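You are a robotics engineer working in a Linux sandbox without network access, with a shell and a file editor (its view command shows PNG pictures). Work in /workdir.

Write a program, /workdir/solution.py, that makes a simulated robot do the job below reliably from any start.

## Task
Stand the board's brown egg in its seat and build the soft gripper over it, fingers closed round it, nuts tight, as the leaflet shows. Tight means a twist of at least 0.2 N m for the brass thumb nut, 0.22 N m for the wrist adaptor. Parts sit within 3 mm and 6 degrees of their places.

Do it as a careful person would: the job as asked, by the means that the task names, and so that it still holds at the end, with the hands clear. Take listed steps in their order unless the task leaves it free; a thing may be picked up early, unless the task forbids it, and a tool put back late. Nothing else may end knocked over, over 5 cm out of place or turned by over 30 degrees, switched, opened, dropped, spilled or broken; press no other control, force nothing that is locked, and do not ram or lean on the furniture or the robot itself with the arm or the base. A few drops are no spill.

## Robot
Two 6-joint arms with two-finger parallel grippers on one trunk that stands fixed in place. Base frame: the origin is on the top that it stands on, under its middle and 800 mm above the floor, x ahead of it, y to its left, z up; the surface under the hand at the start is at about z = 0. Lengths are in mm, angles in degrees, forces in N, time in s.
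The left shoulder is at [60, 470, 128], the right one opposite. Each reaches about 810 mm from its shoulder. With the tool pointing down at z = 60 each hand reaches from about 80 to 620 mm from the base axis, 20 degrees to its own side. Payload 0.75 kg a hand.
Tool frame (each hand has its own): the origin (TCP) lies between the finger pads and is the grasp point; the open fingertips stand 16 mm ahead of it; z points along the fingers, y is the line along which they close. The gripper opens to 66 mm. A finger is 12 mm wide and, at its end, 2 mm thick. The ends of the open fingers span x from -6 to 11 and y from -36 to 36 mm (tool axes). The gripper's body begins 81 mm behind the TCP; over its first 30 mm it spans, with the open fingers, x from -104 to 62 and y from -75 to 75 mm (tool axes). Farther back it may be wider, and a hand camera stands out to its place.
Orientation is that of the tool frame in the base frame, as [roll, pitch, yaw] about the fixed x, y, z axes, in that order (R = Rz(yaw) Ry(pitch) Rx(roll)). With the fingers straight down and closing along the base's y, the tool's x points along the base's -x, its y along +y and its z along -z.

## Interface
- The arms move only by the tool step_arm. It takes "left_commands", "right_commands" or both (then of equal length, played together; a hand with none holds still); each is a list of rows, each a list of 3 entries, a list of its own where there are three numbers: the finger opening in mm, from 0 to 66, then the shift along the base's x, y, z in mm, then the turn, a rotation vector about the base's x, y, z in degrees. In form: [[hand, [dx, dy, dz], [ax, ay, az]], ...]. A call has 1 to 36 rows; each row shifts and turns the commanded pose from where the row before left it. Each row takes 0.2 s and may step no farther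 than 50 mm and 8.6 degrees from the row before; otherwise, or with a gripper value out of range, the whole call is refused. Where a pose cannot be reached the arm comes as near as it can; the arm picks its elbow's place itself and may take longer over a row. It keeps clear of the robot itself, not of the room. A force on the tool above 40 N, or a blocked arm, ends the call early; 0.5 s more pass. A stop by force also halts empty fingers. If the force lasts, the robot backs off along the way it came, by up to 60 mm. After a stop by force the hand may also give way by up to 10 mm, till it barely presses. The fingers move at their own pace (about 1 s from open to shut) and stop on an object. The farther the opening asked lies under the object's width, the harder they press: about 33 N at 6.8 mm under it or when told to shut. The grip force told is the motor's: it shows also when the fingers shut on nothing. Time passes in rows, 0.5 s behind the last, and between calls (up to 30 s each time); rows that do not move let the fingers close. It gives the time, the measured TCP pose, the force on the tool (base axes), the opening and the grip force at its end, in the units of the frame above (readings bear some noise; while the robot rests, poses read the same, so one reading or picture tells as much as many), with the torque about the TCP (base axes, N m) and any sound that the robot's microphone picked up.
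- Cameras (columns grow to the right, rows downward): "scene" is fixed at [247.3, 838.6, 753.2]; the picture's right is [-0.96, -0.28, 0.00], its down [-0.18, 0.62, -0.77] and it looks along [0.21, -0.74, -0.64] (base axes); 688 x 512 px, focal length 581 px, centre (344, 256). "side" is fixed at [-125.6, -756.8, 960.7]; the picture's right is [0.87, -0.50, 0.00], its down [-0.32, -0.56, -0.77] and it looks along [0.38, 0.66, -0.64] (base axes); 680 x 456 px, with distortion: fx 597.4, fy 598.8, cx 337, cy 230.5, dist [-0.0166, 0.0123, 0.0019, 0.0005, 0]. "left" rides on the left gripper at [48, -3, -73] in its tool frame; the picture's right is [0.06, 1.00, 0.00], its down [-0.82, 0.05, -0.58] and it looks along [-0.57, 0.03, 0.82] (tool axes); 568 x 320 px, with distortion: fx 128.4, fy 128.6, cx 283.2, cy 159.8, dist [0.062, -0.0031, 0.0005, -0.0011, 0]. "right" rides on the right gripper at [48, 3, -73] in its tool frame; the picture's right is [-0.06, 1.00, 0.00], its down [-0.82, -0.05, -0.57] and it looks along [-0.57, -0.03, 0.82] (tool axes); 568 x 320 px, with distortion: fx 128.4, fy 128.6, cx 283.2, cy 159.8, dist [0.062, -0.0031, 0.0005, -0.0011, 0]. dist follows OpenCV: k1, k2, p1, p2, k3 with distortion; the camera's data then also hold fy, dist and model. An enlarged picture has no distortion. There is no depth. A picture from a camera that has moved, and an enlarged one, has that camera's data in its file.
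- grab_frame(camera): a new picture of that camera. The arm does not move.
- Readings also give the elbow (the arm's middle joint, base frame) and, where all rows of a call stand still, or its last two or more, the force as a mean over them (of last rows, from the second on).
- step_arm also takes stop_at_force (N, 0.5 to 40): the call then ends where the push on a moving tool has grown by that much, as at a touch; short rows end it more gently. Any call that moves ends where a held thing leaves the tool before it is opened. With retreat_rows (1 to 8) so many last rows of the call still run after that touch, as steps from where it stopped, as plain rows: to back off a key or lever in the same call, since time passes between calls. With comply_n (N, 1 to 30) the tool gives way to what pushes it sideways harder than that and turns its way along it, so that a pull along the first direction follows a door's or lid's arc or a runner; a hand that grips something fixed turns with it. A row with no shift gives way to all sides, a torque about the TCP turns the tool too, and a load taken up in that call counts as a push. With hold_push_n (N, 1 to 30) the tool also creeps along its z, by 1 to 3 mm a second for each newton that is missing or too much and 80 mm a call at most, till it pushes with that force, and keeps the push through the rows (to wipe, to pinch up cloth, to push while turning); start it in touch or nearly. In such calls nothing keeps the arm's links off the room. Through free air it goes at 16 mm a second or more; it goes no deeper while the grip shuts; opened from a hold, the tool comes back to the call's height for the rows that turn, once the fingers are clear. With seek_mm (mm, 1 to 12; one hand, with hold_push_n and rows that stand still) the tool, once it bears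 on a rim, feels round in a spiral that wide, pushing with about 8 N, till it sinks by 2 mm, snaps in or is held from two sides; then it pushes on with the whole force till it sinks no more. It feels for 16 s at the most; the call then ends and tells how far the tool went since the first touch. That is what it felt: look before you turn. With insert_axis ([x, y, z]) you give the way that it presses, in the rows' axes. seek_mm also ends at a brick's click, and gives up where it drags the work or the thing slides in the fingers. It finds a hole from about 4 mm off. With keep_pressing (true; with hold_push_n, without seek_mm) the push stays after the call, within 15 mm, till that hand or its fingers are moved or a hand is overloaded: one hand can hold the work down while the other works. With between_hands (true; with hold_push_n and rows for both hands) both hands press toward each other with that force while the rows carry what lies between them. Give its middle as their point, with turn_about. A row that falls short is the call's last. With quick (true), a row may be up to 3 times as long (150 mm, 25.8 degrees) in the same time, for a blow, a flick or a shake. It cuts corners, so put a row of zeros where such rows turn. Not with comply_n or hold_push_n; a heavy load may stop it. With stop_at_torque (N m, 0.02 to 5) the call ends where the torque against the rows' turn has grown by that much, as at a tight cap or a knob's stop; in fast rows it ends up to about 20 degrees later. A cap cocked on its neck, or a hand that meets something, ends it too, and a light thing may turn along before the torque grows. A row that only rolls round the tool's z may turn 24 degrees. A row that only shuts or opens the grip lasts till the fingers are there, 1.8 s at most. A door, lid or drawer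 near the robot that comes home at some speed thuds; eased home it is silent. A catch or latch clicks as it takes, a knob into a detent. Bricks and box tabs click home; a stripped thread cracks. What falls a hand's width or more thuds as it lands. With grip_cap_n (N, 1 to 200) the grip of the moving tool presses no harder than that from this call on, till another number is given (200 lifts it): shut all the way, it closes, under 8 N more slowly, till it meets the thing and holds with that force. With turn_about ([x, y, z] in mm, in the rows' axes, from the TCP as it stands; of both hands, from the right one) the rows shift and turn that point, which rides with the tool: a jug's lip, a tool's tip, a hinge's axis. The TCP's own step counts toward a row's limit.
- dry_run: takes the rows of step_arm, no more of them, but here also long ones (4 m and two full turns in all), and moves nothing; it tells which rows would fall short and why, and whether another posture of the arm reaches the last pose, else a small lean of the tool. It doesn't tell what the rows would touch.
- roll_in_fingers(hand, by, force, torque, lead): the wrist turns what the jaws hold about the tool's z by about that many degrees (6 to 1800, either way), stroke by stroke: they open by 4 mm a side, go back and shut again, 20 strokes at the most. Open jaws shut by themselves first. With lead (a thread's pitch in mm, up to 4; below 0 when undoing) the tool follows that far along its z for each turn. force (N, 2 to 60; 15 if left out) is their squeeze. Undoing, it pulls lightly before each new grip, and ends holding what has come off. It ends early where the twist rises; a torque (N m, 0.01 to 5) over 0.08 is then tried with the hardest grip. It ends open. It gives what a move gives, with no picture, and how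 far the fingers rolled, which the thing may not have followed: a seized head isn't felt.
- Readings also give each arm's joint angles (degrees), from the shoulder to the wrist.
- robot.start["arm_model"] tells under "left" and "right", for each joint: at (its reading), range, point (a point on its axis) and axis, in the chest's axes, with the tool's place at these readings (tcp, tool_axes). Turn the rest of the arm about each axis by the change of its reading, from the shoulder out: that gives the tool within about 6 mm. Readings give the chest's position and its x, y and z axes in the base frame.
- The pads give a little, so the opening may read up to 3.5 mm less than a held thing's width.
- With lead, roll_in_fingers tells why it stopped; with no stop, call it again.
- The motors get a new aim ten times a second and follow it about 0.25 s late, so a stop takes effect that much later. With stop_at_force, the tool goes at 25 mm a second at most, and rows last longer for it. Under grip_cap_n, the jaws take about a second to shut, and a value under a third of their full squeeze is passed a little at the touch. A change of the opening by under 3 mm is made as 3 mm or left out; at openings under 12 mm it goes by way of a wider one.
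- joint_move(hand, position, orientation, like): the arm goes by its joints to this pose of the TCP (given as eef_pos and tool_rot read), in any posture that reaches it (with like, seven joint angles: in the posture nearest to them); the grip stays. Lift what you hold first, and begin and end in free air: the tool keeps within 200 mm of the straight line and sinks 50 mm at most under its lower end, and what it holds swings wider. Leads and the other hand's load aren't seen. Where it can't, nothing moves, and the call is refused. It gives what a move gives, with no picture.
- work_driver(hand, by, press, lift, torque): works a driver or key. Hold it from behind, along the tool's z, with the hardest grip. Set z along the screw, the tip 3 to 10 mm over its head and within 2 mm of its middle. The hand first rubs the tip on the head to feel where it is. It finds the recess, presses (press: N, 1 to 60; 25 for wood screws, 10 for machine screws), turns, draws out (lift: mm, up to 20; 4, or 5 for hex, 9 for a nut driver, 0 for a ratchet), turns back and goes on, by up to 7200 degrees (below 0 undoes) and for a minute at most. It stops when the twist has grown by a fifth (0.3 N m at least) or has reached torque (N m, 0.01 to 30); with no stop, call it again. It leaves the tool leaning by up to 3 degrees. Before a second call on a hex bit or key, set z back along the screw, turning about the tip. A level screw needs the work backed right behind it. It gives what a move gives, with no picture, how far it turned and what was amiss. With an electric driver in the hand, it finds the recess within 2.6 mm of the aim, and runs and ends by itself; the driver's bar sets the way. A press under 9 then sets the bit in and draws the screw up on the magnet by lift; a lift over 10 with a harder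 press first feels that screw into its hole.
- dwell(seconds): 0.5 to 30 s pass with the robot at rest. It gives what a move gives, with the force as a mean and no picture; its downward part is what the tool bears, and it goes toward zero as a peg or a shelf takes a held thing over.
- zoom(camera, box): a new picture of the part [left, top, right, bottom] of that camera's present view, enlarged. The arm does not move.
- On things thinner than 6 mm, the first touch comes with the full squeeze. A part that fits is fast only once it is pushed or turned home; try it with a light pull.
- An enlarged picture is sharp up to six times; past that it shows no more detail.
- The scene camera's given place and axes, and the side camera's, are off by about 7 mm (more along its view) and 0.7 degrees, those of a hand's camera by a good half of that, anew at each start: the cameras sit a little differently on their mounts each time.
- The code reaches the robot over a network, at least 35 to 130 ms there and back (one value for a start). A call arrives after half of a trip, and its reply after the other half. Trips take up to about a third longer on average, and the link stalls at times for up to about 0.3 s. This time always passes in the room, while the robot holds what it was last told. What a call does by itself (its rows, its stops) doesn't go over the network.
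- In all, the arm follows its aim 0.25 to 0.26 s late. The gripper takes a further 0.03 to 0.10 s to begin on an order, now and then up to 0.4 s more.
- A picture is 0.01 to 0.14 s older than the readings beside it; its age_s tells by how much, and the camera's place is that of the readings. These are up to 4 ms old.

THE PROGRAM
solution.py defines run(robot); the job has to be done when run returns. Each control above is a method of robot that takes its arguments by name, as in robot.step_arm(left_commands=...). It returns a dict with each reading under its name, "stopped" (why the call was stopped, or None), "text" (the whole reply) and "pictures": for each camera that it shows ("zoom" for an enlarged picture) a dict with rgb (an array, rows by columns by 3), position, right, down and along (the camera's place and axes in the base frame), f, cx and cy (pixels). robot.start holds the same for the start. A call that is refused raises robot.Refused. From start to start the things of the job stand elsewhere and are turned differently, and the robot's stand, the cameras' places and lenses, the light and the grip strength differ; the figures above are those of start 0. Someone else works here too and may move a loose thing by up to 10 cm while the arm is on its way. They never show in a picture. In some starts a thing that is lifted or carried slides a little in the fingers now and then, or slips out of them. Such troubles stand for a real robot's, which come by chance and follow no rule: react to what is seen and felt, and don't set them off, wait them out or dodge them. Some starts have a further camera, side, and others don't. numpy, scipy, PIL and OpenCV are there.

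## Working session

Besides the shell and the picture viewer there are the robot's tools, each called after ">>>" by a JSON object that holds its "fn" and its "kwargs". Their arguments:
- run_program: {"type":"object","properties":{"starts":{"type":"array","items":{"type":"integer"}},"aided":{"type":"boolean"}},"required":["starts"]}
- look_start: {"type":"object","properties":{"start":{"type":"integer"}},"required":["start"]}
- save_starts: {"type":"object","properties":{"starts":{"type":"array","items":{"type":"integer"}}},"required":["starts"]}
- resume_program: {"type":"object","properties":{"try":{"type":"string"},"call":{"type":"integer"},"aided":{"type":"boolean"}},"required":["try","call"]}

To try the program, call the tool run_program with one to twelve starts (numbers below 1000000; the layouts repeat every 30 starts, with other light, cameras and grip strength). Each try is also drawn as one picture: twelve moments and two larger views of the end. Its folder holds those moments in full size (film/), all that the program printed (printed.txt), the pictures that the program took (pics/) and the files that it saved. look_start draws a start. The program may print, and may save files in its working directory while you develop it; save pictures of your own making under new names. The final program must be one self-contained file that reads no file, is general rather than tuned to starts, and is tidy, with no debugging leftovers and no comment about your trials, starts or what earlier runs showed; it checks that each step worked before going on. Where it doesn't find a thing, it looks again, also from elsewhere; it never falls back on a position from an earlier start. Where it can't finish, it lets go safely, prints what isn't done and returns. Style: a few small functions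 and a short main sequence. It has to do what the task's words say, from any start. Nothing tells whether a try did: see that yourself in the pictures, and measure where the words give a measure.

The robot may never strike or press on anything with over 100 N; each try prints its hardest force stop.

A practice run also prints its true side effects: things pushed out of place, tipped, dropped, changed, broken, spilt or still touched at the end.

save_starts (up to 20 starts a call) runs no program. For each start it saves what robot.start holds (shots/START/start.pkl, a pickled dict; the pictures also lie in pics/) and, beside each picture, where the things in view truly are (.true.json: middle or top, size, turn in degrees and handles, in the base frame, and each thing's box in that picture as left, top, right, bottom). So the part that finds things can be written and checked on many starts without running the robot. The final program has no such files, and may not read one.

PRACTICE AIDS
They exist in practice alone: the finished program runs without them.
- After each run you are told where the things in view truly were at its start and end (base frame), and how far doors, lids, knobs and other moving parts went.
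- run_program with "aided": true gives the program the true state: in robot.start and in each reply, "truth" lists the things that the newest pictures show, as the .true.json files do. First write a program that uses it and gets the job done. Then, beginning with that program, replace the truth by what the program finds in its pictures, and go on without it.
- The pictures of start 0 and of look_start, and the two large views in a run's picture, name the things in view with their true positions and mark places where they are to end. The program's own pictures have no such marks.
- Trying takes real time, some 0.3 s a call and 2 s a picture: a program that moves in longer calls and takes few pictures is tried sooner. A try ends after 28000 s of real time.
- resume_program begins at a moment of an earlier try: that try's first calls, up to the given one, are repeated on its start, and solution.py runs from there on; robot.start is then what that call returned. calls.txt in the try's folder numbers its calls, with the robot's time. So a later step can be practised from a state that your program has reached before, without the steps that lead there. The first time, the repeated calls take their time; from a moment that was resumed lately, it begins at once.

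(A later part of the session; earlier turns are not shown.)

```bash
cd /workdir; cp -r src src_8; wc -l src/*; cat dev/config.py; cat src/i_handling.py
```

```text
   134 src/a_geometry.py
   250 src/b_shapes.py
   258 src/c_vision.py
    89 src/d_belief.py
   271 src/e_arm.py
    96 src/f_space.py
   278 src/g_cell.py
   228 src/h_parts.py
   642 src/i_handling.py
   178 src/j_job.py
  2424 total
LIMIT = 800; TRIES = 4; SKIP = ('palm', 'nut', 'finger', 'ring', 'manifold', 'adaptor', 'coupling')
def tilt_egg(cell, egg, az):
    goal = pose(at=EGG_SEATED) @ pivot(EGG_PIVOT, pose(13 * np.array([np.cos(az), np.sin(az), 0])))
    site = cell.site = Site(cell.stand, along(Z, [1.5, 0]) @ goal)
    egg.local = pose(at=EGG_SEATED) @ pivot(EGG_PIVOT, swing(Z, egg.local[:3, 2]))
    arm, grip = shoulder_grip(cell, egg, site.world()[-1])
    pick(cell, egg, arm, grip)
    lifted = along(Z, 1.5) @ egg.world()
    arm.glide(egg.local, egg.world(), lifted, 1)
    arm.glide(egg.local, lifted, site.world()[0], 1.5)
    arm.glide(egg.local, site.world()[0], along(Z, -3) @ site.world()[0], 1.5)
    release(cell, arm, cell.stand)
    egg.local = pose(at=EGG_SEATED)
    cell.go(arm, PARKED); log('TILTED')
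_sg = shoulder_grip
def shoulder_grip(cell, egg, goal):
    arm, g = _sg(cell, egg, goal); log('    shoulder', arm.name, 'h %.0f' % move(g, PINCH)[2], 'z', g[:3, 2].round(2).tolist(), 'x', g[:3, 0].round(2).tolist()); return arm, g
def build(cell):
    fit(cell, 'seat', cell.stand, along(Z, [25, 12]), insert)
    egg = fit(cell, 'egg', cell.stand, along(Z, [38, 31.7]), nestle)
    rng = np.random.default_rng(START)
    for k in range(3):
        az = rng.uniform(0, 6.3)
        persist(cell, lambda: tilt_egg(cell, egg, az), 'no tilt')
        persist(cell, lambda: right_egg(cell, egg), 'the egg is not upright'); log('RIGHTED', _G.get('_TILT'))
        if cell.robot.time > 480: break
    checkpoint(cell)
    persist(cell, lambda: draw_board(cell), 'no drag')
# ---------------------------------------------------------------------------------------------- handling

RACK_WAY = pose(at=np.array([(-46, 0, 2), (0, 0, 2), (0, 0, 0)]))
STEP, SNUG, TIGHT, SHUT = 7.5, .22, .44, 4
BACKS = np.array([0, 8, 20, 35, 50, 75, 100, 130])


class Site(namedtuple('Site', 'base way')):
    """A place for a part, as the last of a way of poses in the frame of a thing."""

    def world(self):
        return self.base.world() @ self.way

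    def axis(self):
        """The direction of the way's last stretch."""
        return unit(np.diff(self.world()[-2:, :3, 3], axis=0)[0])

    def tolerance(self):
        return np.r_[.4 + .8 * abs(self.axis() @ self.world()[-1, :3, :3]), 1.5, 1.5, 2]

    def matching(self, part):
        """The same site, turned as nearly like the part as its symmetry allows."""
        offsets = twist(inv(self.world()[-1] @ part.kind.symmetry) @ part.world())
        return Site(self.base, self.way @ part.kind.symmetry[norm(offsets[:, 3:], axis=1).argmin()])

    def gap(self, part):
        return move(self.matching(part).world()[-1], part.shape.middle) - part.centre()

    def shortfall(self, part):
        return self.gap(part) @ self.axis()

    def misfit(self, part):
        """How far a part is from this place, in mm and in degrees."""
        offset = inv(self.matching(part).world()[-1]) @ part.world()
        return norm(self.gap(part)), angle(offset[:3, 2], Z) if part.kind.round else norm(twist(offset)[3:])

    def holds(self, part):
        """Whether a part has gone so far in that it stays."""
        aside = norm(np.cross(self.gap(part), self.axis()))
        return -9 < self.shortfall(part) < part.kind.caught and aside < 4 and self.misfit(part)[1] < 20


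def backed(tools, distance):
    """Tool poses drawn back between the fingers' own line and straight up."""
    y, z = tools[..., :3, 1], tools[..., :3, 2]
    return frame(np.eye(3), np.multiply.outer(distance, unit(Z - y * y[..., 2:] - z))) @ tools


def standoffs(arm, tools, clearance, least, slack=0):
    """From how far back the tool poses are best approached, and at what cost. A cramped standoff costs more."""
    backs, costs, tight = np.zeros(len(tools)), np.full(len(tools), np.inf), np.zeros(len(tools))
    left = np.arange(len(tools))
    for back in BACKS:
        q = arm.joints(backed(tools[left], back))
        play = np.minimum(leeway(q), (HIGH[2] - q[:, 2]) / 5) + slack / 3
        left, play, room = left[play > 1], play[play > 1], clearance(q[play > 1]) + slack
        left, play, room = (values[room > .3 + .03 * back] for values in (left, play, room))
        tight[left] = np.maximum(tight[left], (2 + .1 * back) / (room + .5) + 8 / (play + 2))
        free = (room > 15) & (back >= least)
        cost = tight[left] + back / 100 + np.where(free, 0, 10 if back >= 20 else np.inf)
        backs[left[cost < costs[left]]] = back
        costs[left], left = np.minimum(costs[left], cost), left[~free]
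    return backs, costs


def reach(cell, arm, part, T, tools, opening, slack=0):
    """Standoffs and costs of these poses of the tool round the part, if that lay at T."""
    found, usable = np.full((2, len(tools)), np.inf), tools[:, 2, 2] < .3
    clearance = cell.clearance(arm, opening, [part], [(part.shape, T)], laden=False)
    found[:, usable] = standoffs(arm, tools[usable], clearance, 50, slack)
    return found


def way_costs(cell, arm, part, way, grips, opening, slack=0, turns=None):
    """The costs of turns and grips for a part that is led along a way of poses, and taken or let go at the last."""
    held = combine(part.kind.symmetry if turns is None else turns, grips)
    costs = reach(cell, arm, part, way[-1], way[-1] @ held, opening, slack)[1]
    clearance = cell.clearance(arm, part.kind.width, [part], laden=False)
    for T in way[:-1]:
        costs[np.isfinite(costs)] += .5 * standoffs(arm, T @ held[np.isfinite(costs)], clearance, 0, slack)[1]
    return costs.reshape(-1, len(grips))


def rack_sites(cell, part):
    """The free slots of the rack, for a finger that faces either way."""
    others = [inv(cell.board.world()) @ other.world() for other in cell.parts if other is not part]
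    return [Site(cell.board, RACK_WAY @ pose((0, 0, yaw), (x - yaw / 25, y, 122)))
            for x, y in RACK_SLOTS if all(norm(T[:3, 3] - (x, y, 122)) > 25 for T in others) for yaw in (0, 180)]


def board_sites(cell, part, turns):
    """Sites on free stretches of the board, for a part in any of these turns."""
    spots = move(cell.board.world(), grid(rect(-95, 130, -270, 280), 15, 9))
    others = np.vstack([move(t.world(), t.shape.points) for t in cell.things() if t is not part])
    room = norm(spots[:, None, :2] - others[others[:, 2] > BOARD_TOP + 3, :2], axis=2).min(1) - part.kind.size
    room[cell.hidden(spots, spots.mean(0) + 9000 * Z, [part])] = -1
    turns = turns @ pose(at=-part.shape.middle)
    turns = along(Z, BOARD_TOP - move(turns, part.kind.shape.points)[..., 2].min(1)) @ turns
    worth, places = np.minimum(room, 60) - .03 * norm(spots - part.centre(), axis=1) - 99 * (room < 8), []
    while len(places) < len(turns) or len(places) < 5 * len(turns) and worth.max() > -30:
        best = spots[worth.argmax()]
        places += list(pose(at=best * (1, 1, 0)) @ turns)
        worth[norm(spots - best, axis=1) < 110] = -999
    return [Site(cell.board, inv(cell.board.world()) @ along(Z, [12, 0]) @ T) for T in places]


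def resting_sites(cell, part):
    """Sites where a part would lie still, to be taken up anew."""
    if part.kind.shape is FINGER:
        return rack_sites(cell, part)
    lying = about(Z, np.arange(0, 360, 45)) @ about(Y, 90)
    return board_sites(cell, part, np.r_[pose()[None], lying] if part.kind.round else about(Z, np.arange(0, 120, 20)))


def way_in(cell, part, site):
    """The poses that lead to where a part is, in its own frame: along its slot or pin if it is in one.

    A finger that hangs askew in the rack is set straight on the way.
    """
    for other in [site] + rack_sites(cell, part) * (part.kind.shape is FINGER):
        way, (off, askew) = other.world()[:, :3, 3], other.misfit(part)
        if off < min(norm(way[0] - way[-1]) + 15, 30) and (other is site or askew < 90):
            end = part.world() if other is site or askew < 6 else other.world()[-1]
            return np.r_[inv(part.world()) @ pose(at=way[:-1] - way[-1]) @ end, [pose()]]
    return pose()[None]


def plans(cell, part, site):
    """Ever more painstaking plans: the cost, the arm and grip to take a part with, and the site to take it to next.

    In the second it may be put down on the way. In the third the fingers may open less, and close on it askew.
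    In the fourth they reach less far round it.
    """
    def costs(way, opening, turns):
        return np.array([way_costs(cell, arm, part, way, grips, opening, 0, turns) for arm in cell.arms])

    def taking(opening):
        """A part that is in its site already is set right there, in the grip in which it is taken."""
        staying = costs(site.matching(part).world(), kind.ajar, turns) if site.holds(part) else 0
        return np.maximum(costs(start, opening, turns), staying)

    def best():
        own = kind.costs + 2 * grips[:, 2, 2] + 5 + 2 * cell.whim(2, len(grips))
        table = np.array([first.min(1)] + ends)
        hops = (table[:, None] + table + own).reshape(len(table), len(table), -1)
        total, after = dijkstra(hops.min(2), indices=1, return_predecessors=True)
        after = max(after[0], 1)
        side, k = divmod(hops[0, after].argmin(), len(grips))
        return total[0], cell.arms[side], turns[first[side, :, k].argmin()] @ grips[k], sites[after - 1], part

    kind, start, turns, grips = part.kind, part.world() @ way_in(cell, part, site), part.kind.symmetry, part.kind.grips
    first, sites, ends = taking(kind.gape), [site], [costs(site.world(), kind.ajar, turns).min(1)]
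    yield best()
    sites += resting_sites(cell, part)
    ends += [costs(other.world(), kind.gape, turns[::1 + kind.round]).min(1) + 2 * part.hops for other in sites[1:]]
    yield best()
    turns = pivot(kind.waist * Z, ASKEW) if kind.round else turns
    for penalty in (0, 10):
        first = taking(kind.ajar) + 20 * norm(turns[:, 2:3, :2], axis=2) + penalty
        yield best()
        grips = pose(at=grips[:, :3, 2] * (-2.5, -2.5, 0)) @ grips


def easiest(cell, parts, site):
    """The plan for the part that is easiest to bring to a site."""
    options = []
    for enough, more in zip((16, 19, 35, np.inf), zip(*[plans(cell, part, site) for part in parts])):
        options += more
        best = min(options, key=lambda option: option[0])
        if best[0] < enough:
            return best[1:]
    raise Setback(f'no hand gets at the {parts[0].kind.name}')


def opening_for(cell, arm, part, tool):
    """The fingers open well clear of a part if there is room for that."""
    roomy = cell.clearance(arm, part.kind.gape, [part], laden=False)(arm.joints(tool)) > .3
    return part.kind.gape if roomy else part.kind.ajar


def approach(cell, part, arm, grip, fast=False, opening=None):
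    """Brings the open fingers round a part, at this pose of the tool in the part's frame. A loose part must show."""
    planned = part.world() @ grip
    opening = opening or opening_for(cell, arm, part, planned)
    back = reach(cell, arm, part, part.world(), planned[None], opening, 1)[0, 0] or 20
    arm.set_jaws(opening)
    cell.go(arm, arm.joints(backed(planned, back)))
    part.sure &= fast
    stops = [back] + [stop for stop in (45, 18) if stop < back - 15] + [0]
    for stop, after in zip(stops, stops[1:]):
        view = cell.look(arm, part.centre(), part.kind.size + 14)
        if cell.observe(part, view, .53, NUDGED) is False and not fast:
            raise Setback(f'the {part.kind.name} is not where it was')
        if cell.clearance(arm, opening, [part])(arm.joints(part.world() @ grip)) < -3:
            raise Setback(f'there is no room round the {part.kind.name}')
        arm.glide(inv(grip), *backed(part.world() @ grip, [stop, after]) @ inv(grip))
    return back


def pinch(part, arm, grip, tolerance=(1, 1, 1, 2, 2, 2)):
    """Shuts the fingers on a part. Gives the lag of the joints before that."""
    arm.settle(inv(grip), part.world(), np.array(tolerance), 5)
    if norm(arm.error(pose(at=PINCH), part.world() @ grip @ pose(at=PINCH))[:3]) > 5:
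        raise Setback(f'the hand does not get round the {part.kind.name}')
    lag, arm.girth = arm.lag, part.kind.girth(grip)
    arm.set_jaws(0, part.kind.squeeze)
    if not arm.gripping() or arm.width > arm.girth + 2 + part.kind.width * abs(grip[2, 1]):
        raise Setback(f'the fingers missed the {part.kind.name}')
    return lag


def pick(cell, part, arm, grip):
    """Takes hold of a part. Tells how far to draw back with it."""
    part.rescues, back = 0, approach(cell, part, arm, grip)
    pinch(part, arm, grip)
    cell.belief.adopt(part, arm)
    askew = abs(grip[2, 1]) * norm(grip[:2, 1])
    part.local[1, 3] -= move(part.local, move(grip, PINCH))[1]
    arm.load, part.sure = cell.belief.reset(part, part.drift(1) + part.kind.doubt(0, 50 * askew)), True
    return back


def draw_out(cell, arm, site, back=40):
    """Takes the held part out of where it lies."""
    part = arm.load
    way = part.world() @ way_in(cell, part, site)[::-1]
    for start, goal in zip(way, way[1:]):
        arm.glide(part.local, start, goal, 8)
    arm.glide(pose(), arm.world(), backed(arm.world(), back), 20)
    check_load(cell, arm)


def check_load(cell, arm, view=None):
    """Sees how the held part lies in the fingers. Soft parts are squashed between them."""
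    part, kind = arm.load, arm.load.kind
    if kind.soft:
        share = (arm.width + .3 + min(kind.squeeze / 33, 1)) / arm.girth
        part.shape = Squashed(kind.shape, part.local[1, :3], np.clip(share, .7, 1))
    view = view or cell.snap(arm.camera, part.centre(), kind.size + 10)
    if not arm.gripping() or cell.observe(part, view, .5, (.2, 2, 5)) is False and part.sure:
        part.sure = False
        raise Setback(f'the {kind.name} has slipped')


def bring(cell, arm, site):
    """Carries the held part to the last stretch of a site's way. Gives the site, turned to suit the hand."""
    part, grip = arm.load, inv(arm.load.local)
    costs = way_costs(cell, arm, part, site.world(), grip[None], part.kind.ajar, slack=3)
    if np.isinf(costs.min()):
        raise Setback(f'the {part.kind.name} lies wrongly in the fingers')
    site = Site(site.base, site.way @ part.kind.symmetry[costs.argmin()])
    tool = site.world()[0] @ grip
    back = standoffs(arm, tool[None], cell.clearance(arm), 20 * (len(site.way) < 3), 3)[0][0]
    back = back or 60 * (len(site.way) < 3)
    cell.go(arm, arm.joints(backed(tool, back)))
    for k in range(2):
        cell.bearings(cell.snap(arm.camera))
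        watch(cell, arm, site)
        way = site.world() @ inv(part.local)
        way = np.r_[backed(way[0], [back, 15, 0] if len(way) < 3 else [back, 0]), way[1:-1]] @ part.local
        arm.glide(part.local, *way[k:k + 2])
    return site


def watch(cell, arm, site, camera=None):
< truncated lines 306-368 >
...art)
    part.rescues += 1
    if part.placed or part.sure and site.holds(part) or part.rescues > 2:
        return release(cell, arm, site.base)
    part.sure, arm.girth = part.sure and arm.gripping(), min(arm.girth, arm.width + 2)
    draw_out(cell, arm, site)
    hanging = board_sites(cell, part, about(Z, np.arange(0, 360, 45)) @ about(Y, 180) @ frame(part.local[:3, :3], 0 * Z))
    lifted = [[Site(other.base, along(Z, lift) @ other.way) for other in hanging] for lift in (0, 5, 12, 25)]
    for sites in [resting_sites(cell, part) * part.sure] + lifted:
        costs = [way_costs(cell, arm, part, other.world(), inv(part.local)[None], part.kind.gape).min() + cell.whim()
                 for other in sites]
        if np.isfinite(costs).any():
            return put_down(cell, arm, sites[np.argmin(costs)])
    raise Setback(f'there is no room for the {part.kind.name}')


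# ---------------------------------------------------------------------------------------------- fitting

def align(cell, arm, site):
    """Looks and corrects till the held part stands exactly before the last stretch of its way."""
    for k in range(3):
        if not watch(cell, arm, site):
            cell.bearings(cell.snap(arm.camera))
        for camera in cell.fixed:
            watch(cell, arm, site, camera)
        if k and abs(arm.error(arm.load.local, site.world()[-2]) / site.tolerance()).max() < 1.3:
            return
        arm.settle(arm.load.local, site.world()[-2], site.tolerance())


def enter(arm, site, depth=5.5, gate=0):
    """Feeds the held part forward, keeping it on its line. Tells whether it got that deep.

    If it strays from the line before it is through the gate, it goes back to start again.
    """
    start, axis, aim = site.world()[-2], site.axis(), 0
    for _ in range(12 + 3 * gate):
        error = arm.error(arm.load.local, start)
        sunk, astray = error[:3] @ (axis @ start[:3, :3]), abs(error[2]) > 1 and aim < gate + 1
        if gate and astray:
            aim = -.5
        elif sunk > depth:
            return True
        else:
            aim = min(max(aim, sunk) + 1.5, sunk + np.clip((4 - arm.bearing(axis)) / 2, -1, 3.5))
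        arm.correct(arm.load.local, pose(at=aim * axis) @ start, site.tolerance())
    return False


def insert(cell, arm, site, forces=(3,)):
    """Pushes the held part home ever harder, or till it snaps in. It feels for the opening if it bears on a rim."""
    part, snaps = arm.load, arm.snaps
    for _ in range(3):
        if not site.holds(part):
            align(cell, arm, site)
            if not enter(arm, site):
                arm.feel(site.axis(), 3, 3)
        for force in forces:
            if arm.snaps == snaps:
                arm.press(site.axis(), min(force + 2 * min(cell.mishaps, 3), 30))
        arm.ease(site.axis())
        cell.belief.jolt(site.base)
        watch(cell, arm, site)
        if site.holds(part):
            return
        arm.glide(part.local, part.world(), site.world()[-2], 5)
    raise Setback(f'the {part.kind.name} does not go home')


def nestle(cell, arm, site):
    """Stands the egg in its seat."""
    align(cell, arm, site)
    for share in (.4, .7, 1):
        arm.correct(arm.load.local, site.world()[0] @ along(Z, -10 * share), site.tolerance())
    arm.press(-Z, 2)


def drive(cell, arm, site):
    """Drives a finger along its slot till it is home or stalls. The stand gives way, so only the pictures tell."""
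    part, left, stalls = arm.load, site.shortfall(arm.load), 0
    while stalls < 2 and left > 1:
        for stride in np.linspace(0, min(left + 1, 8), 3)[1:]:
            arm.correct(part.local, site.world()[-1] @ along(X, left - stride), site.tolerance())
        cell.belief.jolt(site.base, 3)
        for camera in cell.fixed + [None]:
            watch(cell, arm, site, camera)
        before, left = left, site.shortfall(part)
        stalls += before - left < stride / 3


def slide(cell, arm, site):
    """Slides a finger into its slot. If it catches, it is tried a little higher and lower."""
    part = arm.load
    for height in (0, .9, -.9, 0, 1.8, -1.8, 2.7):
        line = Site(site.base, site.way @ along(Z, height))
        if not site.holds(part):
            mouth = Site(site.base, line.way @ along(X, -3.7 * part.local[1, 0] ** 2))
            align(cell, arm, mouth)
            enter(arm, mouth, 7, 4)
        drive(cell, arm, line)
        if site.shortfall(part) < 2.5 and site.holds(part):
            return
        arm.glide(part.local, part.world(), site.world()[-2], 5)
        cell.belief.jolt(site.base, 3)
    raise Setback('the finger does not go into its slot')


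def best_touch(cell, thing, point):
    """The arm, and the pose of its nearly shut hand in a thing's frame, to push on a point along that frame's -x."""
    ways = combine(about(Z, range(-50, 51, 25)), about(Y, range(-150, -89, 15)))
    touches, tips = combine(ways, about(Z, [0, 90, 180, 270])) @ pose(at=-PINCH), hand_spheres(SHUT)[:, :3]
    touches = pose(at=point - np.outer(move(touches, tips[tips[:, 2] > 10])[..., 0].min(1), X)) @ touches
    ready = thing.world() @ along(X, 5) @ touches
    costs = np.array([reach(cell, arm, thing, thing.world(), ready, SHUT)[1] for arm in cell.arms])
    if np.isinf(costs.min()):
        raise Setback('no fingertip gets there')
    side, k = divmod(np.argmin(costs + touches[:, 0, 2] + cell.whim(len(touches))), len(touches))
    return cell.arms[side], touches[k]


def poke(cell, finger):
    """Pushes a fitted finger to the end of its slot."""
    arm, touch = best_touch(cell, finger, (10.7, 0, 8))
    back = approach(cell, finger, arm, along(X, 5) @ touch, True, SHUT)
    start, goal = finger.world() @ along(X, 5), finger.site.world()[-1] @ along(X, -1.5)
    arm.glide(inv(touch), start, goal, 2)
    arm.settle(inv(touch), goal, np.array([.7, 2, 2, 3, 3, 3]), 2)
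    finger.local = finger.site.way[-1]
    cell.belief.jolt(finger.parent, 2)
    arm.glide(inv(touch), goal, start, 4)
    arm.glide(pose(), arm.world(), backed(arm.world(), back), 15)


def draw_board(cell):
    """Draws the rack's end of the board a little nearer, to make room for what lies behind it."""
    board = cell.board
    arm, touch = best_touch(cell, board, (126, -255, 105))
    arm.set_jaws(SHUT)
    cell.go(arm, arm.joints(board.world() @ along(X, 10) @ touch))
    cell.drawn = True
    for shift in (-18, -18, -18, 12):
        arm.glide(inv(touch), arm.world() @ inv(touch), board.world() @ along(X, shift), 4, 20)
        cell.belief.jolt(board, 20)
        cell.regain()
    for part in cell.parts:
        part.sure &= part.parent is not cell.mat


def best_stroke(cell, arm, part):
    """The best clockwise stroke of a hand round a threaded part: its worth, and the grips along it."""
    clearance, options = cell.clearance(arm, part.kind.gape, [part]), []
    for lean in (0, -10, 10, -17, 17, -24, 24, -32, 32, -40, 40):
        grip = pose((0, 180 - lean, 0), (part.kind.waist + 1) * Z) @ pose(at=(not lean) * 2 * X - PINCH)
        grips = about(Z, -np.arange(0, 720, STEP)) @ grip
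        q = arm.joints(part.world() @ grips)
        good = (leeway(q) > 3) & (clearance(q) > 3) & (abs(q - np.roll(q, 1, 0)).max(1) < 25)
        run = 0
        for k in range(len(q)):
            run = min(run + 1, 41) * good[k]
            options.append(((run - 1) / (1 + (lean / 17) ** 2), grips[k + 1 - run:k + 1]))
    return max(options, key=lambda option: option[0])


def wind(arm, held, axis, degrees, **options):
    """Turns a frame held by the hand clockwise about the z of another, and leads it onto that axis."""
    start = inv(axis) @ arm.world() @ held
    shares = np.linspace(0, 1, round(degrees / STEP) + 1)[1:]
    off = np.r_[start[:2, 3], .3 + degrees / 330, twist(swing(Z, start[:3, 2]))[3:]]
    path = axis @ untwist(-np.outer(shares, off)) @ pivot(start[:3, 3], about(Z, -degrees * shares)) @ start
    return arm.send(arm.joints(path @ inv(held)), **options)


def tighten(arm, axis):
    """Turns on in small steps till the twist is well over what is asked, friction and all. Gives its peak."""
    twists = [0]
    while len(twists) < 12 and max(twists) < TIGHT:
        turned_on = arm.joints(axis @ about(Z, -2) @ inv(axis) @ arm.world())
        arm.follow(np.array([arm.q, turned_on]), np.array([arm.lag, arm.lag]))
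        twists.append(arm.torque[2])
        if len(twists) > 4 and max(twists[-2:]) < max(SNUG, max(twists) - .08):
            break
    return max(twists)


def keep_track(cell, arm, part):
    """Sees where the stand has got to with a threaded part on it. How that part is turned does not matter."""
    view, before = cell.snap(arm.camera, part.centre(), 50), part.world()
    if not (cell.review(view) or cell.regain()):
        raise Setback('the stand has moved')
    part.local = part.local @ about(Z, twist(inv(part.world()) @ before)[5])
    cell.observe(part, view, .55)


def regrip(cell, arm, part, grips):
    """Opens the fingers, turns them back well above what lies under the part, and shuts them on it again."""
    astray = arm.moored * norm(move(inv(part.world()) @ arm.world(), PINCH)[:2])
    arm.set_jaws(part.kind.gape)
    if astray > 4.5:
        cell.belief.jolt(part.parent, astray)
        keep_track(cell, arm, part)
    way = grips[:effort(arm.q, arm.joints(part.world() @ grips)).argmin() + 1:2][::-1]
    lifts = np.minimum(3.5 * np.arange(len(way))[::-1], 7)
    arm.send(arm.joints(part.world() @ along(Z, lifts) @ way), rest=1, quick=True)
    keep_track(cell, arm, part)
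    arm.lag, arm.moored, part.sure = pinch(part, arm, grips[0], (1.3, 1.3, 2, 3, 3, 5)), True, True


def stroke(arm, part, home, steps, longest):
    """Turns a part on by so many steps, some at a time, and draws it toward home. Gives the twist at the end."""
    axis = part.world()
    held = inv(arm.world()) @ axis
    axis[:2, 3] += np.clip((home - axis)[:2, 3] / 3, -1, 1)
    for share in np.array_split(range(steps), steps // longest + 1):
        stopped = wind(arm, held, axis, STEP * len(share), stop_at_torque=.1)
        if not arm.gripping():
            raise Setback(f'the fingers have slipped off the {part.kind.name}')
        part.local = part.local @ along(Z, -1.1 * STEP * len(share) / 360)
        peak = tighten(arm, axis) if stopped or arm.torque[2] > SNUG else 0
        if peak > SNUG + .03:
            break
    return peak


def screw(cell, part, site):
    """Runs a threaded part down to its place and tightens it. The stand may turn along at the end."""
    cell.belief.reset(part, spread(.3, .3, 1.5, 1, 1, 0))
    (_, grips), arm = max([(best_stroke(cell, arm, part), arm) for arm in cell.arms], key=lambda o: o[0][0])
    steps, home, peak, enough = len(grips) - 1, inv(cell.board.world()) @ part.world(), 0, TIGHT - .06
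    k = standoffs(arm, part.world() @ grips, cell.clearance(arm, part.kind.gape), 50)[1].argmin()
    approach(cell, part, arm, grips[k], fast=True)
    for _ in range(600 // steps):
        regrip(cell, arm, part, grips)
        if peak > SNUG + .03:
            peak, enough = tighten(arm, part.world()), enough - .02
        else:
            peak = stroke(arm, part, cell.board.world() @ home, steps, 13 if site.shortfall(part) > 2 else 6)
        cell.belief.loosen(part, spread(.1, .1, .4, .2, .2, 0))
        cell.belief.jolt(part.parent, .6)
        if peak > SNUG + .03:
            cell.belief.loosen(cell.stand, loose(inv(cell.stand.world()) @ part.world(), (1, 1, 0), (0, 0, 5)))
        if peak > enough:
            return let_go(cell, arm, part)
    raise Setback(f'the {part.kind.name} does not get tight')


def tamp(cell, part, site):
    """Presses a part down evenly, with a fingertip on either side of its middle."""
    (grips, _), = pinches([17 * Z], range(-30, 31, 10), 0, range(0, 360, 30))
    costs = [reach(cell, arm, part, part.world(), part.world() @ grips, part.kind.gape)[1] for arm in cell.arms]
    side, k = divmod(np.argmin(costs + 8 * grips[:, 2, 2] + cell.whim(len(grips))), len(grips))
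    arm = cell.arms[side]
    approach(cell, part, arm, grips[k], fast=True)
    for force in (3, 14 + 4 * min(cell.mishaps, 3)):
        arm.press(site.axis(), force)
    arm.ease(site.axis())
    cell.belief.jolt(part, 2)
    let_go(cell, arm, part)


# -------------------------------------------------------------------------------------- minding the egg

EGG_SEATED, EGG_PIVOT = 31.7 * Z, 24 * Z


def leans(cell, egg, limit):
    """Whether the egg leans by more than a limit. It is looked at from as many sides as it takes to tell."""
    egg.local[:3, 3] += EGG_SEATED + EGG_PIVOT - move(egg.local, EGG_PIVOT)
    cell.belief.reset(egg, loose(EGG_PIVOT, .6, (5, 5, 0)))
    views, seen = [], []
    for camera in cell.fixed + [None] * 3:
        centre = move(egg.world(), 36 * Z)
        views.append(cell.snap(camera, centre, 100) if camera else cell.examine(centre, 50, views, [egg], (40, 52, 64)))
        cell.review(views[-1])
        if cell.observe(egg, views[-1], .6):
            seen.append(views[-1])
        tilt = angle(egg.local[:3, 2], Z)
        doubt = np.linalg.eigvalsh(cell.belief.doubt(egg, egg.parent)[3:5, 3:5])[1] ** .5
        if len(seen) > 1 and (doubt < 1.1 or tilt + 1.5 * doubt < limit):
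            break
    egg.sure = len(seen) > 1 and bool(endwise(egg, seen) > -5)
    return tilt > limit


def shoulder_grip(cell, egg, goal):
    """The arm and the grip that take the egg by its shoulder, astride a soft finger, with room to stand it up."""
    (grips, _), = pinches([37 * Z, 40 * Z], [*range(-90, -59, 5), *range(60, 91, 5)], -2.5, range(0, 360, 60))
    costs = [np.maximum(*[reach(cell, arm, egg, T, T @ grips, egg.kind.ajar)[1] for T in (egg.world(), goal)])
             for arm in cell.arms]
    if np.isinf(np.min(costs)):
        raise Setback('no hand gets at the egg')
    side, k = divmod(np.argmin(costs + cell.whim(len(grips))), len(grips))
    return cell.arms[side], grips[k]


def stand_up(cell, egg):
    """Takes the egg's weight off its seat, turns it upright and lets it down again."""
    site = cell.site = Site(cell.stand, pose(at=EGG_SEATED) @ along(Z, [1.5, 0]))
    egg.local = site.way[-1] @ pivot(EGG_PIVOT, swing(Z, egg.local[:3, 2]))
    arm, grip = shoulder_grip(cell, egg, site.world()[-1])
    pick(cell, egg, arm, grip)
    lifted = along(Z, 1.5) @ egg.world()
    arm.glide(egg.local, egg.world(), lifted, 1)
    arm.glide(egg.local, lifted, site.world()[0], 1.5)
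    align(cell, arm, site)
    arm.glide(egg.local, site.world()[0], site.world()[0] @ along(Z, -3), 1.5)
    release(cell, arm, cell.stand)


def right_egg(cell, egg):
    """The egg creeps over in its seat while the gripper is built. It is stood up again between the soft fingers."""
    for attempt in range(5):
        if not leans(cell, egg, min(3.8 + .3 * (attempt + cell.mishaps), 5.5)):
            return
        stand_up(cell, egg)
    raise Setback('the egg still leans')
```

```bash
cd /workdir; sed -n 240,335p src/i_handling.py; cat src/j_job.py
```

```text
    if not arm.gripping() or cell.observe(part, view, .5, (.2, 2, 5)) is False and part.sure:
        part.sure = False
        raise Setback(f'the {kind.name} has slipped')


def bring(cell, arm, site):
    """Carries the held part to the last stretch of a site's way. Gives the site, turned to suit the hand."""
    part, grip = arm.load, inv(arm.load.local)
    costs = way_costs(cell, arm, part, site.world(), grip[None], part.kind.ajar, slack=3)
    if np.isinf(costs.min()):
        raise Setback(f'the {part.kind.name} lies wrongly in the fingers')
    site = Site(site.base, site.way @ part.kind.symmetry[costs.argmin()])
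    tool = site.world()[0] @ grip
    back = standoffs(arm, tool[None], cell.clearance(arm), 20 * (len(site.way) < 3), 3)[0][0]
    back = back or 60 * (len(site.way) < 3)
    cell.go(arm, arm.joints(backed(tool, back)))
    for k in range(2):
        cell.bearings(cell.snap(arm.camera))
        watch(cell, arm, site)
        way = site.world() @ inv(part.local)
        way = np.r_[backed(way[0], [back, 15, 0] if len(way) < 3 else [back, 0]), way[1:-1]] @ part.local
        arm.glide(part.local, *way[k:k + 2])
    return site


def watch(cell, arm, site, camera=None):
    """Looks at the held part and at the place that it is to go to. Tells whether that place was seen."""
    part = arm.load
    ends = np.array([part.centre(), move(site.world()[-1], part.shape.middle)])
    view = cell.snap(camera or arm.camera, ends.mean(0), norm(ends[0] - ends[1]) / 2 + part.kind.size + 8)
    if camera is None:
        check_load(cell, arm, view)
        return cell.review(view, site.base)
    return cell.review(view, site.base) and cell.observe(part, view, .62, (0, .7))


def let_go(cell, arm, part):
    """Opens the fingers, and draws them back without brushing the part."""
    tool = arm.world()
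    arm.set_jaws(opening_for(cell, arm, part, tool))
    arm.glide(pose(), tool, backed(tool, 6), 3.5)
    back = standoffs(arm, tool[None], cell.clearance(arm, without=[part]), 50, 3)[0][0] or 30
    arm.glide(pose(), *backed(tool, [6, back]), 15)


def release(cell, arm, parent):
    """Leaves the held part on a thing."""
    part, arm.load = arm.load, None
    part.shape, part.sure = part.kind.shape, False
    cell.belief.adopt(part, parent)
    cell.belief.jolt(part, 2)
    let_go(cell, arm, part)


def put_down(cell, arm, site):
    """Leaves the held part at a resting site. A squashed finger must swell first, or it would fall through the rack."""
    part, site, racked = arm.load, bring(cell, arm, site), len(site.way) == len(RACK_WAY)
    goal = pose(at=2 * racked * Z) @ site.world()[-1]
    arm.glide(part.local, part.world(), pose(at=2 * Z) @ goal, 6)
    arm.settle(part.local, goal, np.array([1, 1 - racked / 2, .7, 2, 2, 2]), 3 + 3 * racked)
    if racked:
        arm.set_jaws(0, 4)
    release(cell, arm, site.base)
    part.sure, part.hops = racked, part.hops + 1


def fetch(cell, part, site):
    """Brings a part to a site, with as many changes of grip as that needs. Gives the arm, and the site as turned."""
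    for _ in range(4):
        inside, (arm, grip, stop, _) = site.holds(part), easiest(cell, [part], site)
        back = pick(cell, part, arm, grip)
        if inside and stop is site:
            return arm, site.matching(part)
        draw_out(cell, arm, site, back)
        if stop is site:
            return arm, bring(cell, arm, site)
        put_down(cell, arm, stop)
        if not part.sure:
            confirm(cell, part)
    raise Setback(f'the {part.kind.name} does not come into a useful grip')


def unload(cell, arm, site):
    """Empties a hand after a setback. The part is put down, unless it is in its site or won't come away."""
    part = arm.load
    arm.set_jaws(0)
    if arm.width < 1.5:
        arm.load = None
        return strike_off(cell, part)
    part.rescues += 1
    if part.placed or part.sure and site.holds(part) or part.rescues > 2:
        return release(cell, arm, site.base)
    part.sure, arm.girth = part.sure and arm.gripping(), min(arm.girth, arm.width + 2)
    draw_out(cell, arm, site)
    hanging = board_sites(cell, part, about(Z, np.arange(0, 360, 45)) @ about(Y, 180) @ frame(part.local[:3, :3], 0 * Z))
    lifted = [[Site(other.base, along(Z, lift) @ other.way) for other in hanging] for lift in (0, 5, 12, 25)]
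# ----------------------------------------------------------------------------------------------- the job

TRIES = 12


def look_round(cell, centre, reach):
    """Surveys the ground round a point, and adds the parts found there."""
    search(cell, cell.survey(spots_near(cell, centre, reach, 30) + 8 * Z), spots_near(cell, centre, reach, 4))


def begin(cell):
    cell.find_station()
    for slot in RACK_SLOTS:
        finger = Part(cell, KINDS['finger'], cell.board.world() @ pose(at=(*slot, 122)))
        cell.belief.reset(finger, finger.kind.doubt((3, 3, .3), 5)).sure = True
    for arm in cell.arms:
        cell.go(arm, PARKED)
    look_round(cell, cell.board.world()[:3, 3], 400)
    cell.belief.adopt(cell.mat, None)
    cell.begun = True


def loose_parts(cell, kind):
    """The parts of a kind that are still to be fitted. If none is known, they are looked for."""
    for centre, reach in [(place, 130) for other, place in cell.refuted if other is kind][-1:] + [
            (cell.board.world()[:3, 3], 520), (None, None)]:
        parts = [part for part in cell.parts if part.kind is kind and not part.placed]
        if kind.shape is EGG:
            parts = [egg for egg in parts if norm(egg.local[:2, 3] - SPARE_EGG) > 35]
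        if parts:
            return parts
        if reach:
            look_round(cell, centre, reach)
    raise Setback(f'no {kind.name} is to be seen')


def choose(cell, kind, site):
    """The part to fit next: one that has got to the site already, or else the easiest."""
    parts = loose_parts(cell, kind)
    places = move(inv(cell.board.world()), np.array([part.centre() for part in parts]))
    if cell.mishaps % 2 and not cell.drawn and within(BEHIND_RACK, places).all():
        draw_board(cell)
    parts = [part for part in parts if norm(site.gap(part)) < 30] or parts
    part = easiest(cell, parts, site)[-1] if len(parts) > 1 else parts[0]
    if not part.sure:
        confirm(cell, part)
    return part


def assume_in(cell, part, site):
    """Takes a part to be on the line of its site, as far in as it was felt to go."""
    T = pose(at=-max(site.shortfall(part), 0) * site.axis()) @ site.world()[-1]
    part.parent, part.local, part.site, part.sure = site.base, inv(site.base.world()) @ T, site, False
    cell.belief.reset(part, part.kind.doubt(1.5, 2.5))


def close_views(cell, part, count):
    """Close pictures of a fitted part: from where the working hand stands, and then from ever other sides."""
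    arm, views = max(cell.arms, key=lambda arm: effort(arm.q, PARKED)), []
    for _ in range(count):
        centre, radius = part.centre(), part.kind.size + 25
        views.append(cell.examine(centre, radius, views, [part]) if views else cell.look(arm, centre, radius))
        cell.review(views[-1], part.parent)
        yield views[-1]


def sits_right(cell, part):
    """Whether a part sits in its place, as seen from several sides if need be."""
    if part.shape is EGG:
        return not leans(cell, part, min(4.5 + cell.mishaps / 2, 7)) and part.sure
    seen = []
    for k, view in enumerate(close_views(cell, part, 4)):
        if cell.observe(part, view, .57, NUDGED):
            seen.append(view)
            allowed = (1.2, 3) if k == 0 else (2, 4.5) if cell.mishaps < 2 else (2.7, 5.5)
            if np.less(part.site.misfit(part), allowed).all() and endwise(part, seen) > 5:
                return True
    part.sure = len(seen) > 1 and bool(endwise(part, seen) > 5)
    return False


def keep_home(cell, fingers):
    """Work on the barbs may drag a finger outward. Then it is pushed back to the end of its slot."""
    for finger in fingers:
        for _ in range(2):
            cell.belief.loosen(finger, spread(2, .3, .3, .5, .5, 1))
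            for view in close_views(cell, finger, 3):
                if cell.observe(finger, view, .57) and cell.belief.doubt(finger, finger.parent)[0, 0] < .3:
                    break
            if finger.site.shortfall(finger) < 1.3 + cell.mishaps / 2:
                break
            poke(cell, finger)


def recover(cell):
    """Leaves both hands empty and clear after a setback, and finds board and stand again."""
    cell.regain()
    for arm in cell.arms:
        if arm.load is not None:
            unload(cell, arm, cell.site)
        elif cell.clearance(arm)(arm.q) < 10:
            arm.set_jaws(max(arm.width + 8, arm.opening))
            arm.glide(pose(), arm.world(), backed(arm.world(), 20), 10)


def persist(cell, step, failure):
    """Tries a step till it works, and puts things in order after each setback."""
    for cell.mishaps in range(TRIES):
        try:
            if cell.mishaps:
                recover(cell)
            return step()
        except Exception as trouble:
            print(f'Once more: {trouble}.')
    raise Setback(failure)


def fit(cell, name, base, way, skill, finish=None, prepare=None):
    """Fits one part and checks it. Some parts are set on by the skill, and finished after letting go."""
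    def attempt():
        if prepare:
            prepare()
        part = choose(cell, KINDS[name], site)
        if not (finish and site.holds(part)):
            arm, turned_site = fetch(cell, part, site)
            skill(cell, arm, turned_site)
            release(cell, arm, base)
        assume_in(cell, part, site)
        if finish:
            finish(cell, part, site)
        if not sits_right(cell, part):
            raise Setback(f'the {name} does not sit right')
        part.placed = True
        return part

    site = cell.site = Site(base, way)
    return persist(cell, attempt, f'the {name} is not fitted')


def build(cell):
    stand, gently = cell.stand, partial(insert, forces=[2])
    fit(cell, 'seat', stand, along(Z, [25, 12]), insert)
    egg = fit(cell, 'egg', stand, along(Z, [38, 31.7]), nestle)
    palm = fit(cell, 'palm', stand, along(Z, [177, 152]), insert)
    for post in POSTS:
        fit(cell, 'nut', stand, pose(at=(*post, 0)) @ along(Z, [177, 160]), gently, screw)
    slot = pose(at=np.array([(82, 0, 8.7), (69, 0, 8.7), (40, 0, 8.7)]))
    fingers = [fit(cell, 'finger', palm, about(Z, bearing) @ slot, slide) for bearing in (60, -60, 180)]
    for finger in fingers:
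        fit(cell, 'ring', finger, along(Z, [38, 16]), insert)
    fit(cell, 'manifold', palm, about(Z, 60) @ along(Z, [61, 32.5]), partial(insert, forces=[4, 8]), tamp,
        lambda: keep_home(cell, fingers))
    adaptor = fit(cell, 'adaptor', palm, along(Z, [61, 44.5]), gently, screw)
    fit(cell, 'coupling', adaptor, along(Z, [48, 33]), partial(insert, forces=[7, 18, 24, 30]))
    persist(cell, lambda: right_egg(cell, egg), 'the egg is not upright')


def withdraw(cell):
    """Leaves the hands empty and parked, as far as that can be done."""
    for cell.mishaps in range(5):
        try:
            if cell.mishaps or any(arm.load for arm in cell.arms):
                recover(cell)
            for arm in cell.arms:
                cell.go(arm, PARKED)
            return
        except Exception as trouble:
            print(f'Not parked yet: {trouble}.')


def run(robot):
    cell = Cell(robot)
    try:
        begin(cell)
        build(cell)
    except Setback as trouble:
        print(f'Not finished: {trouble}, and the leaflet\'s later steps are not done.')
    withdraw(cell)
```

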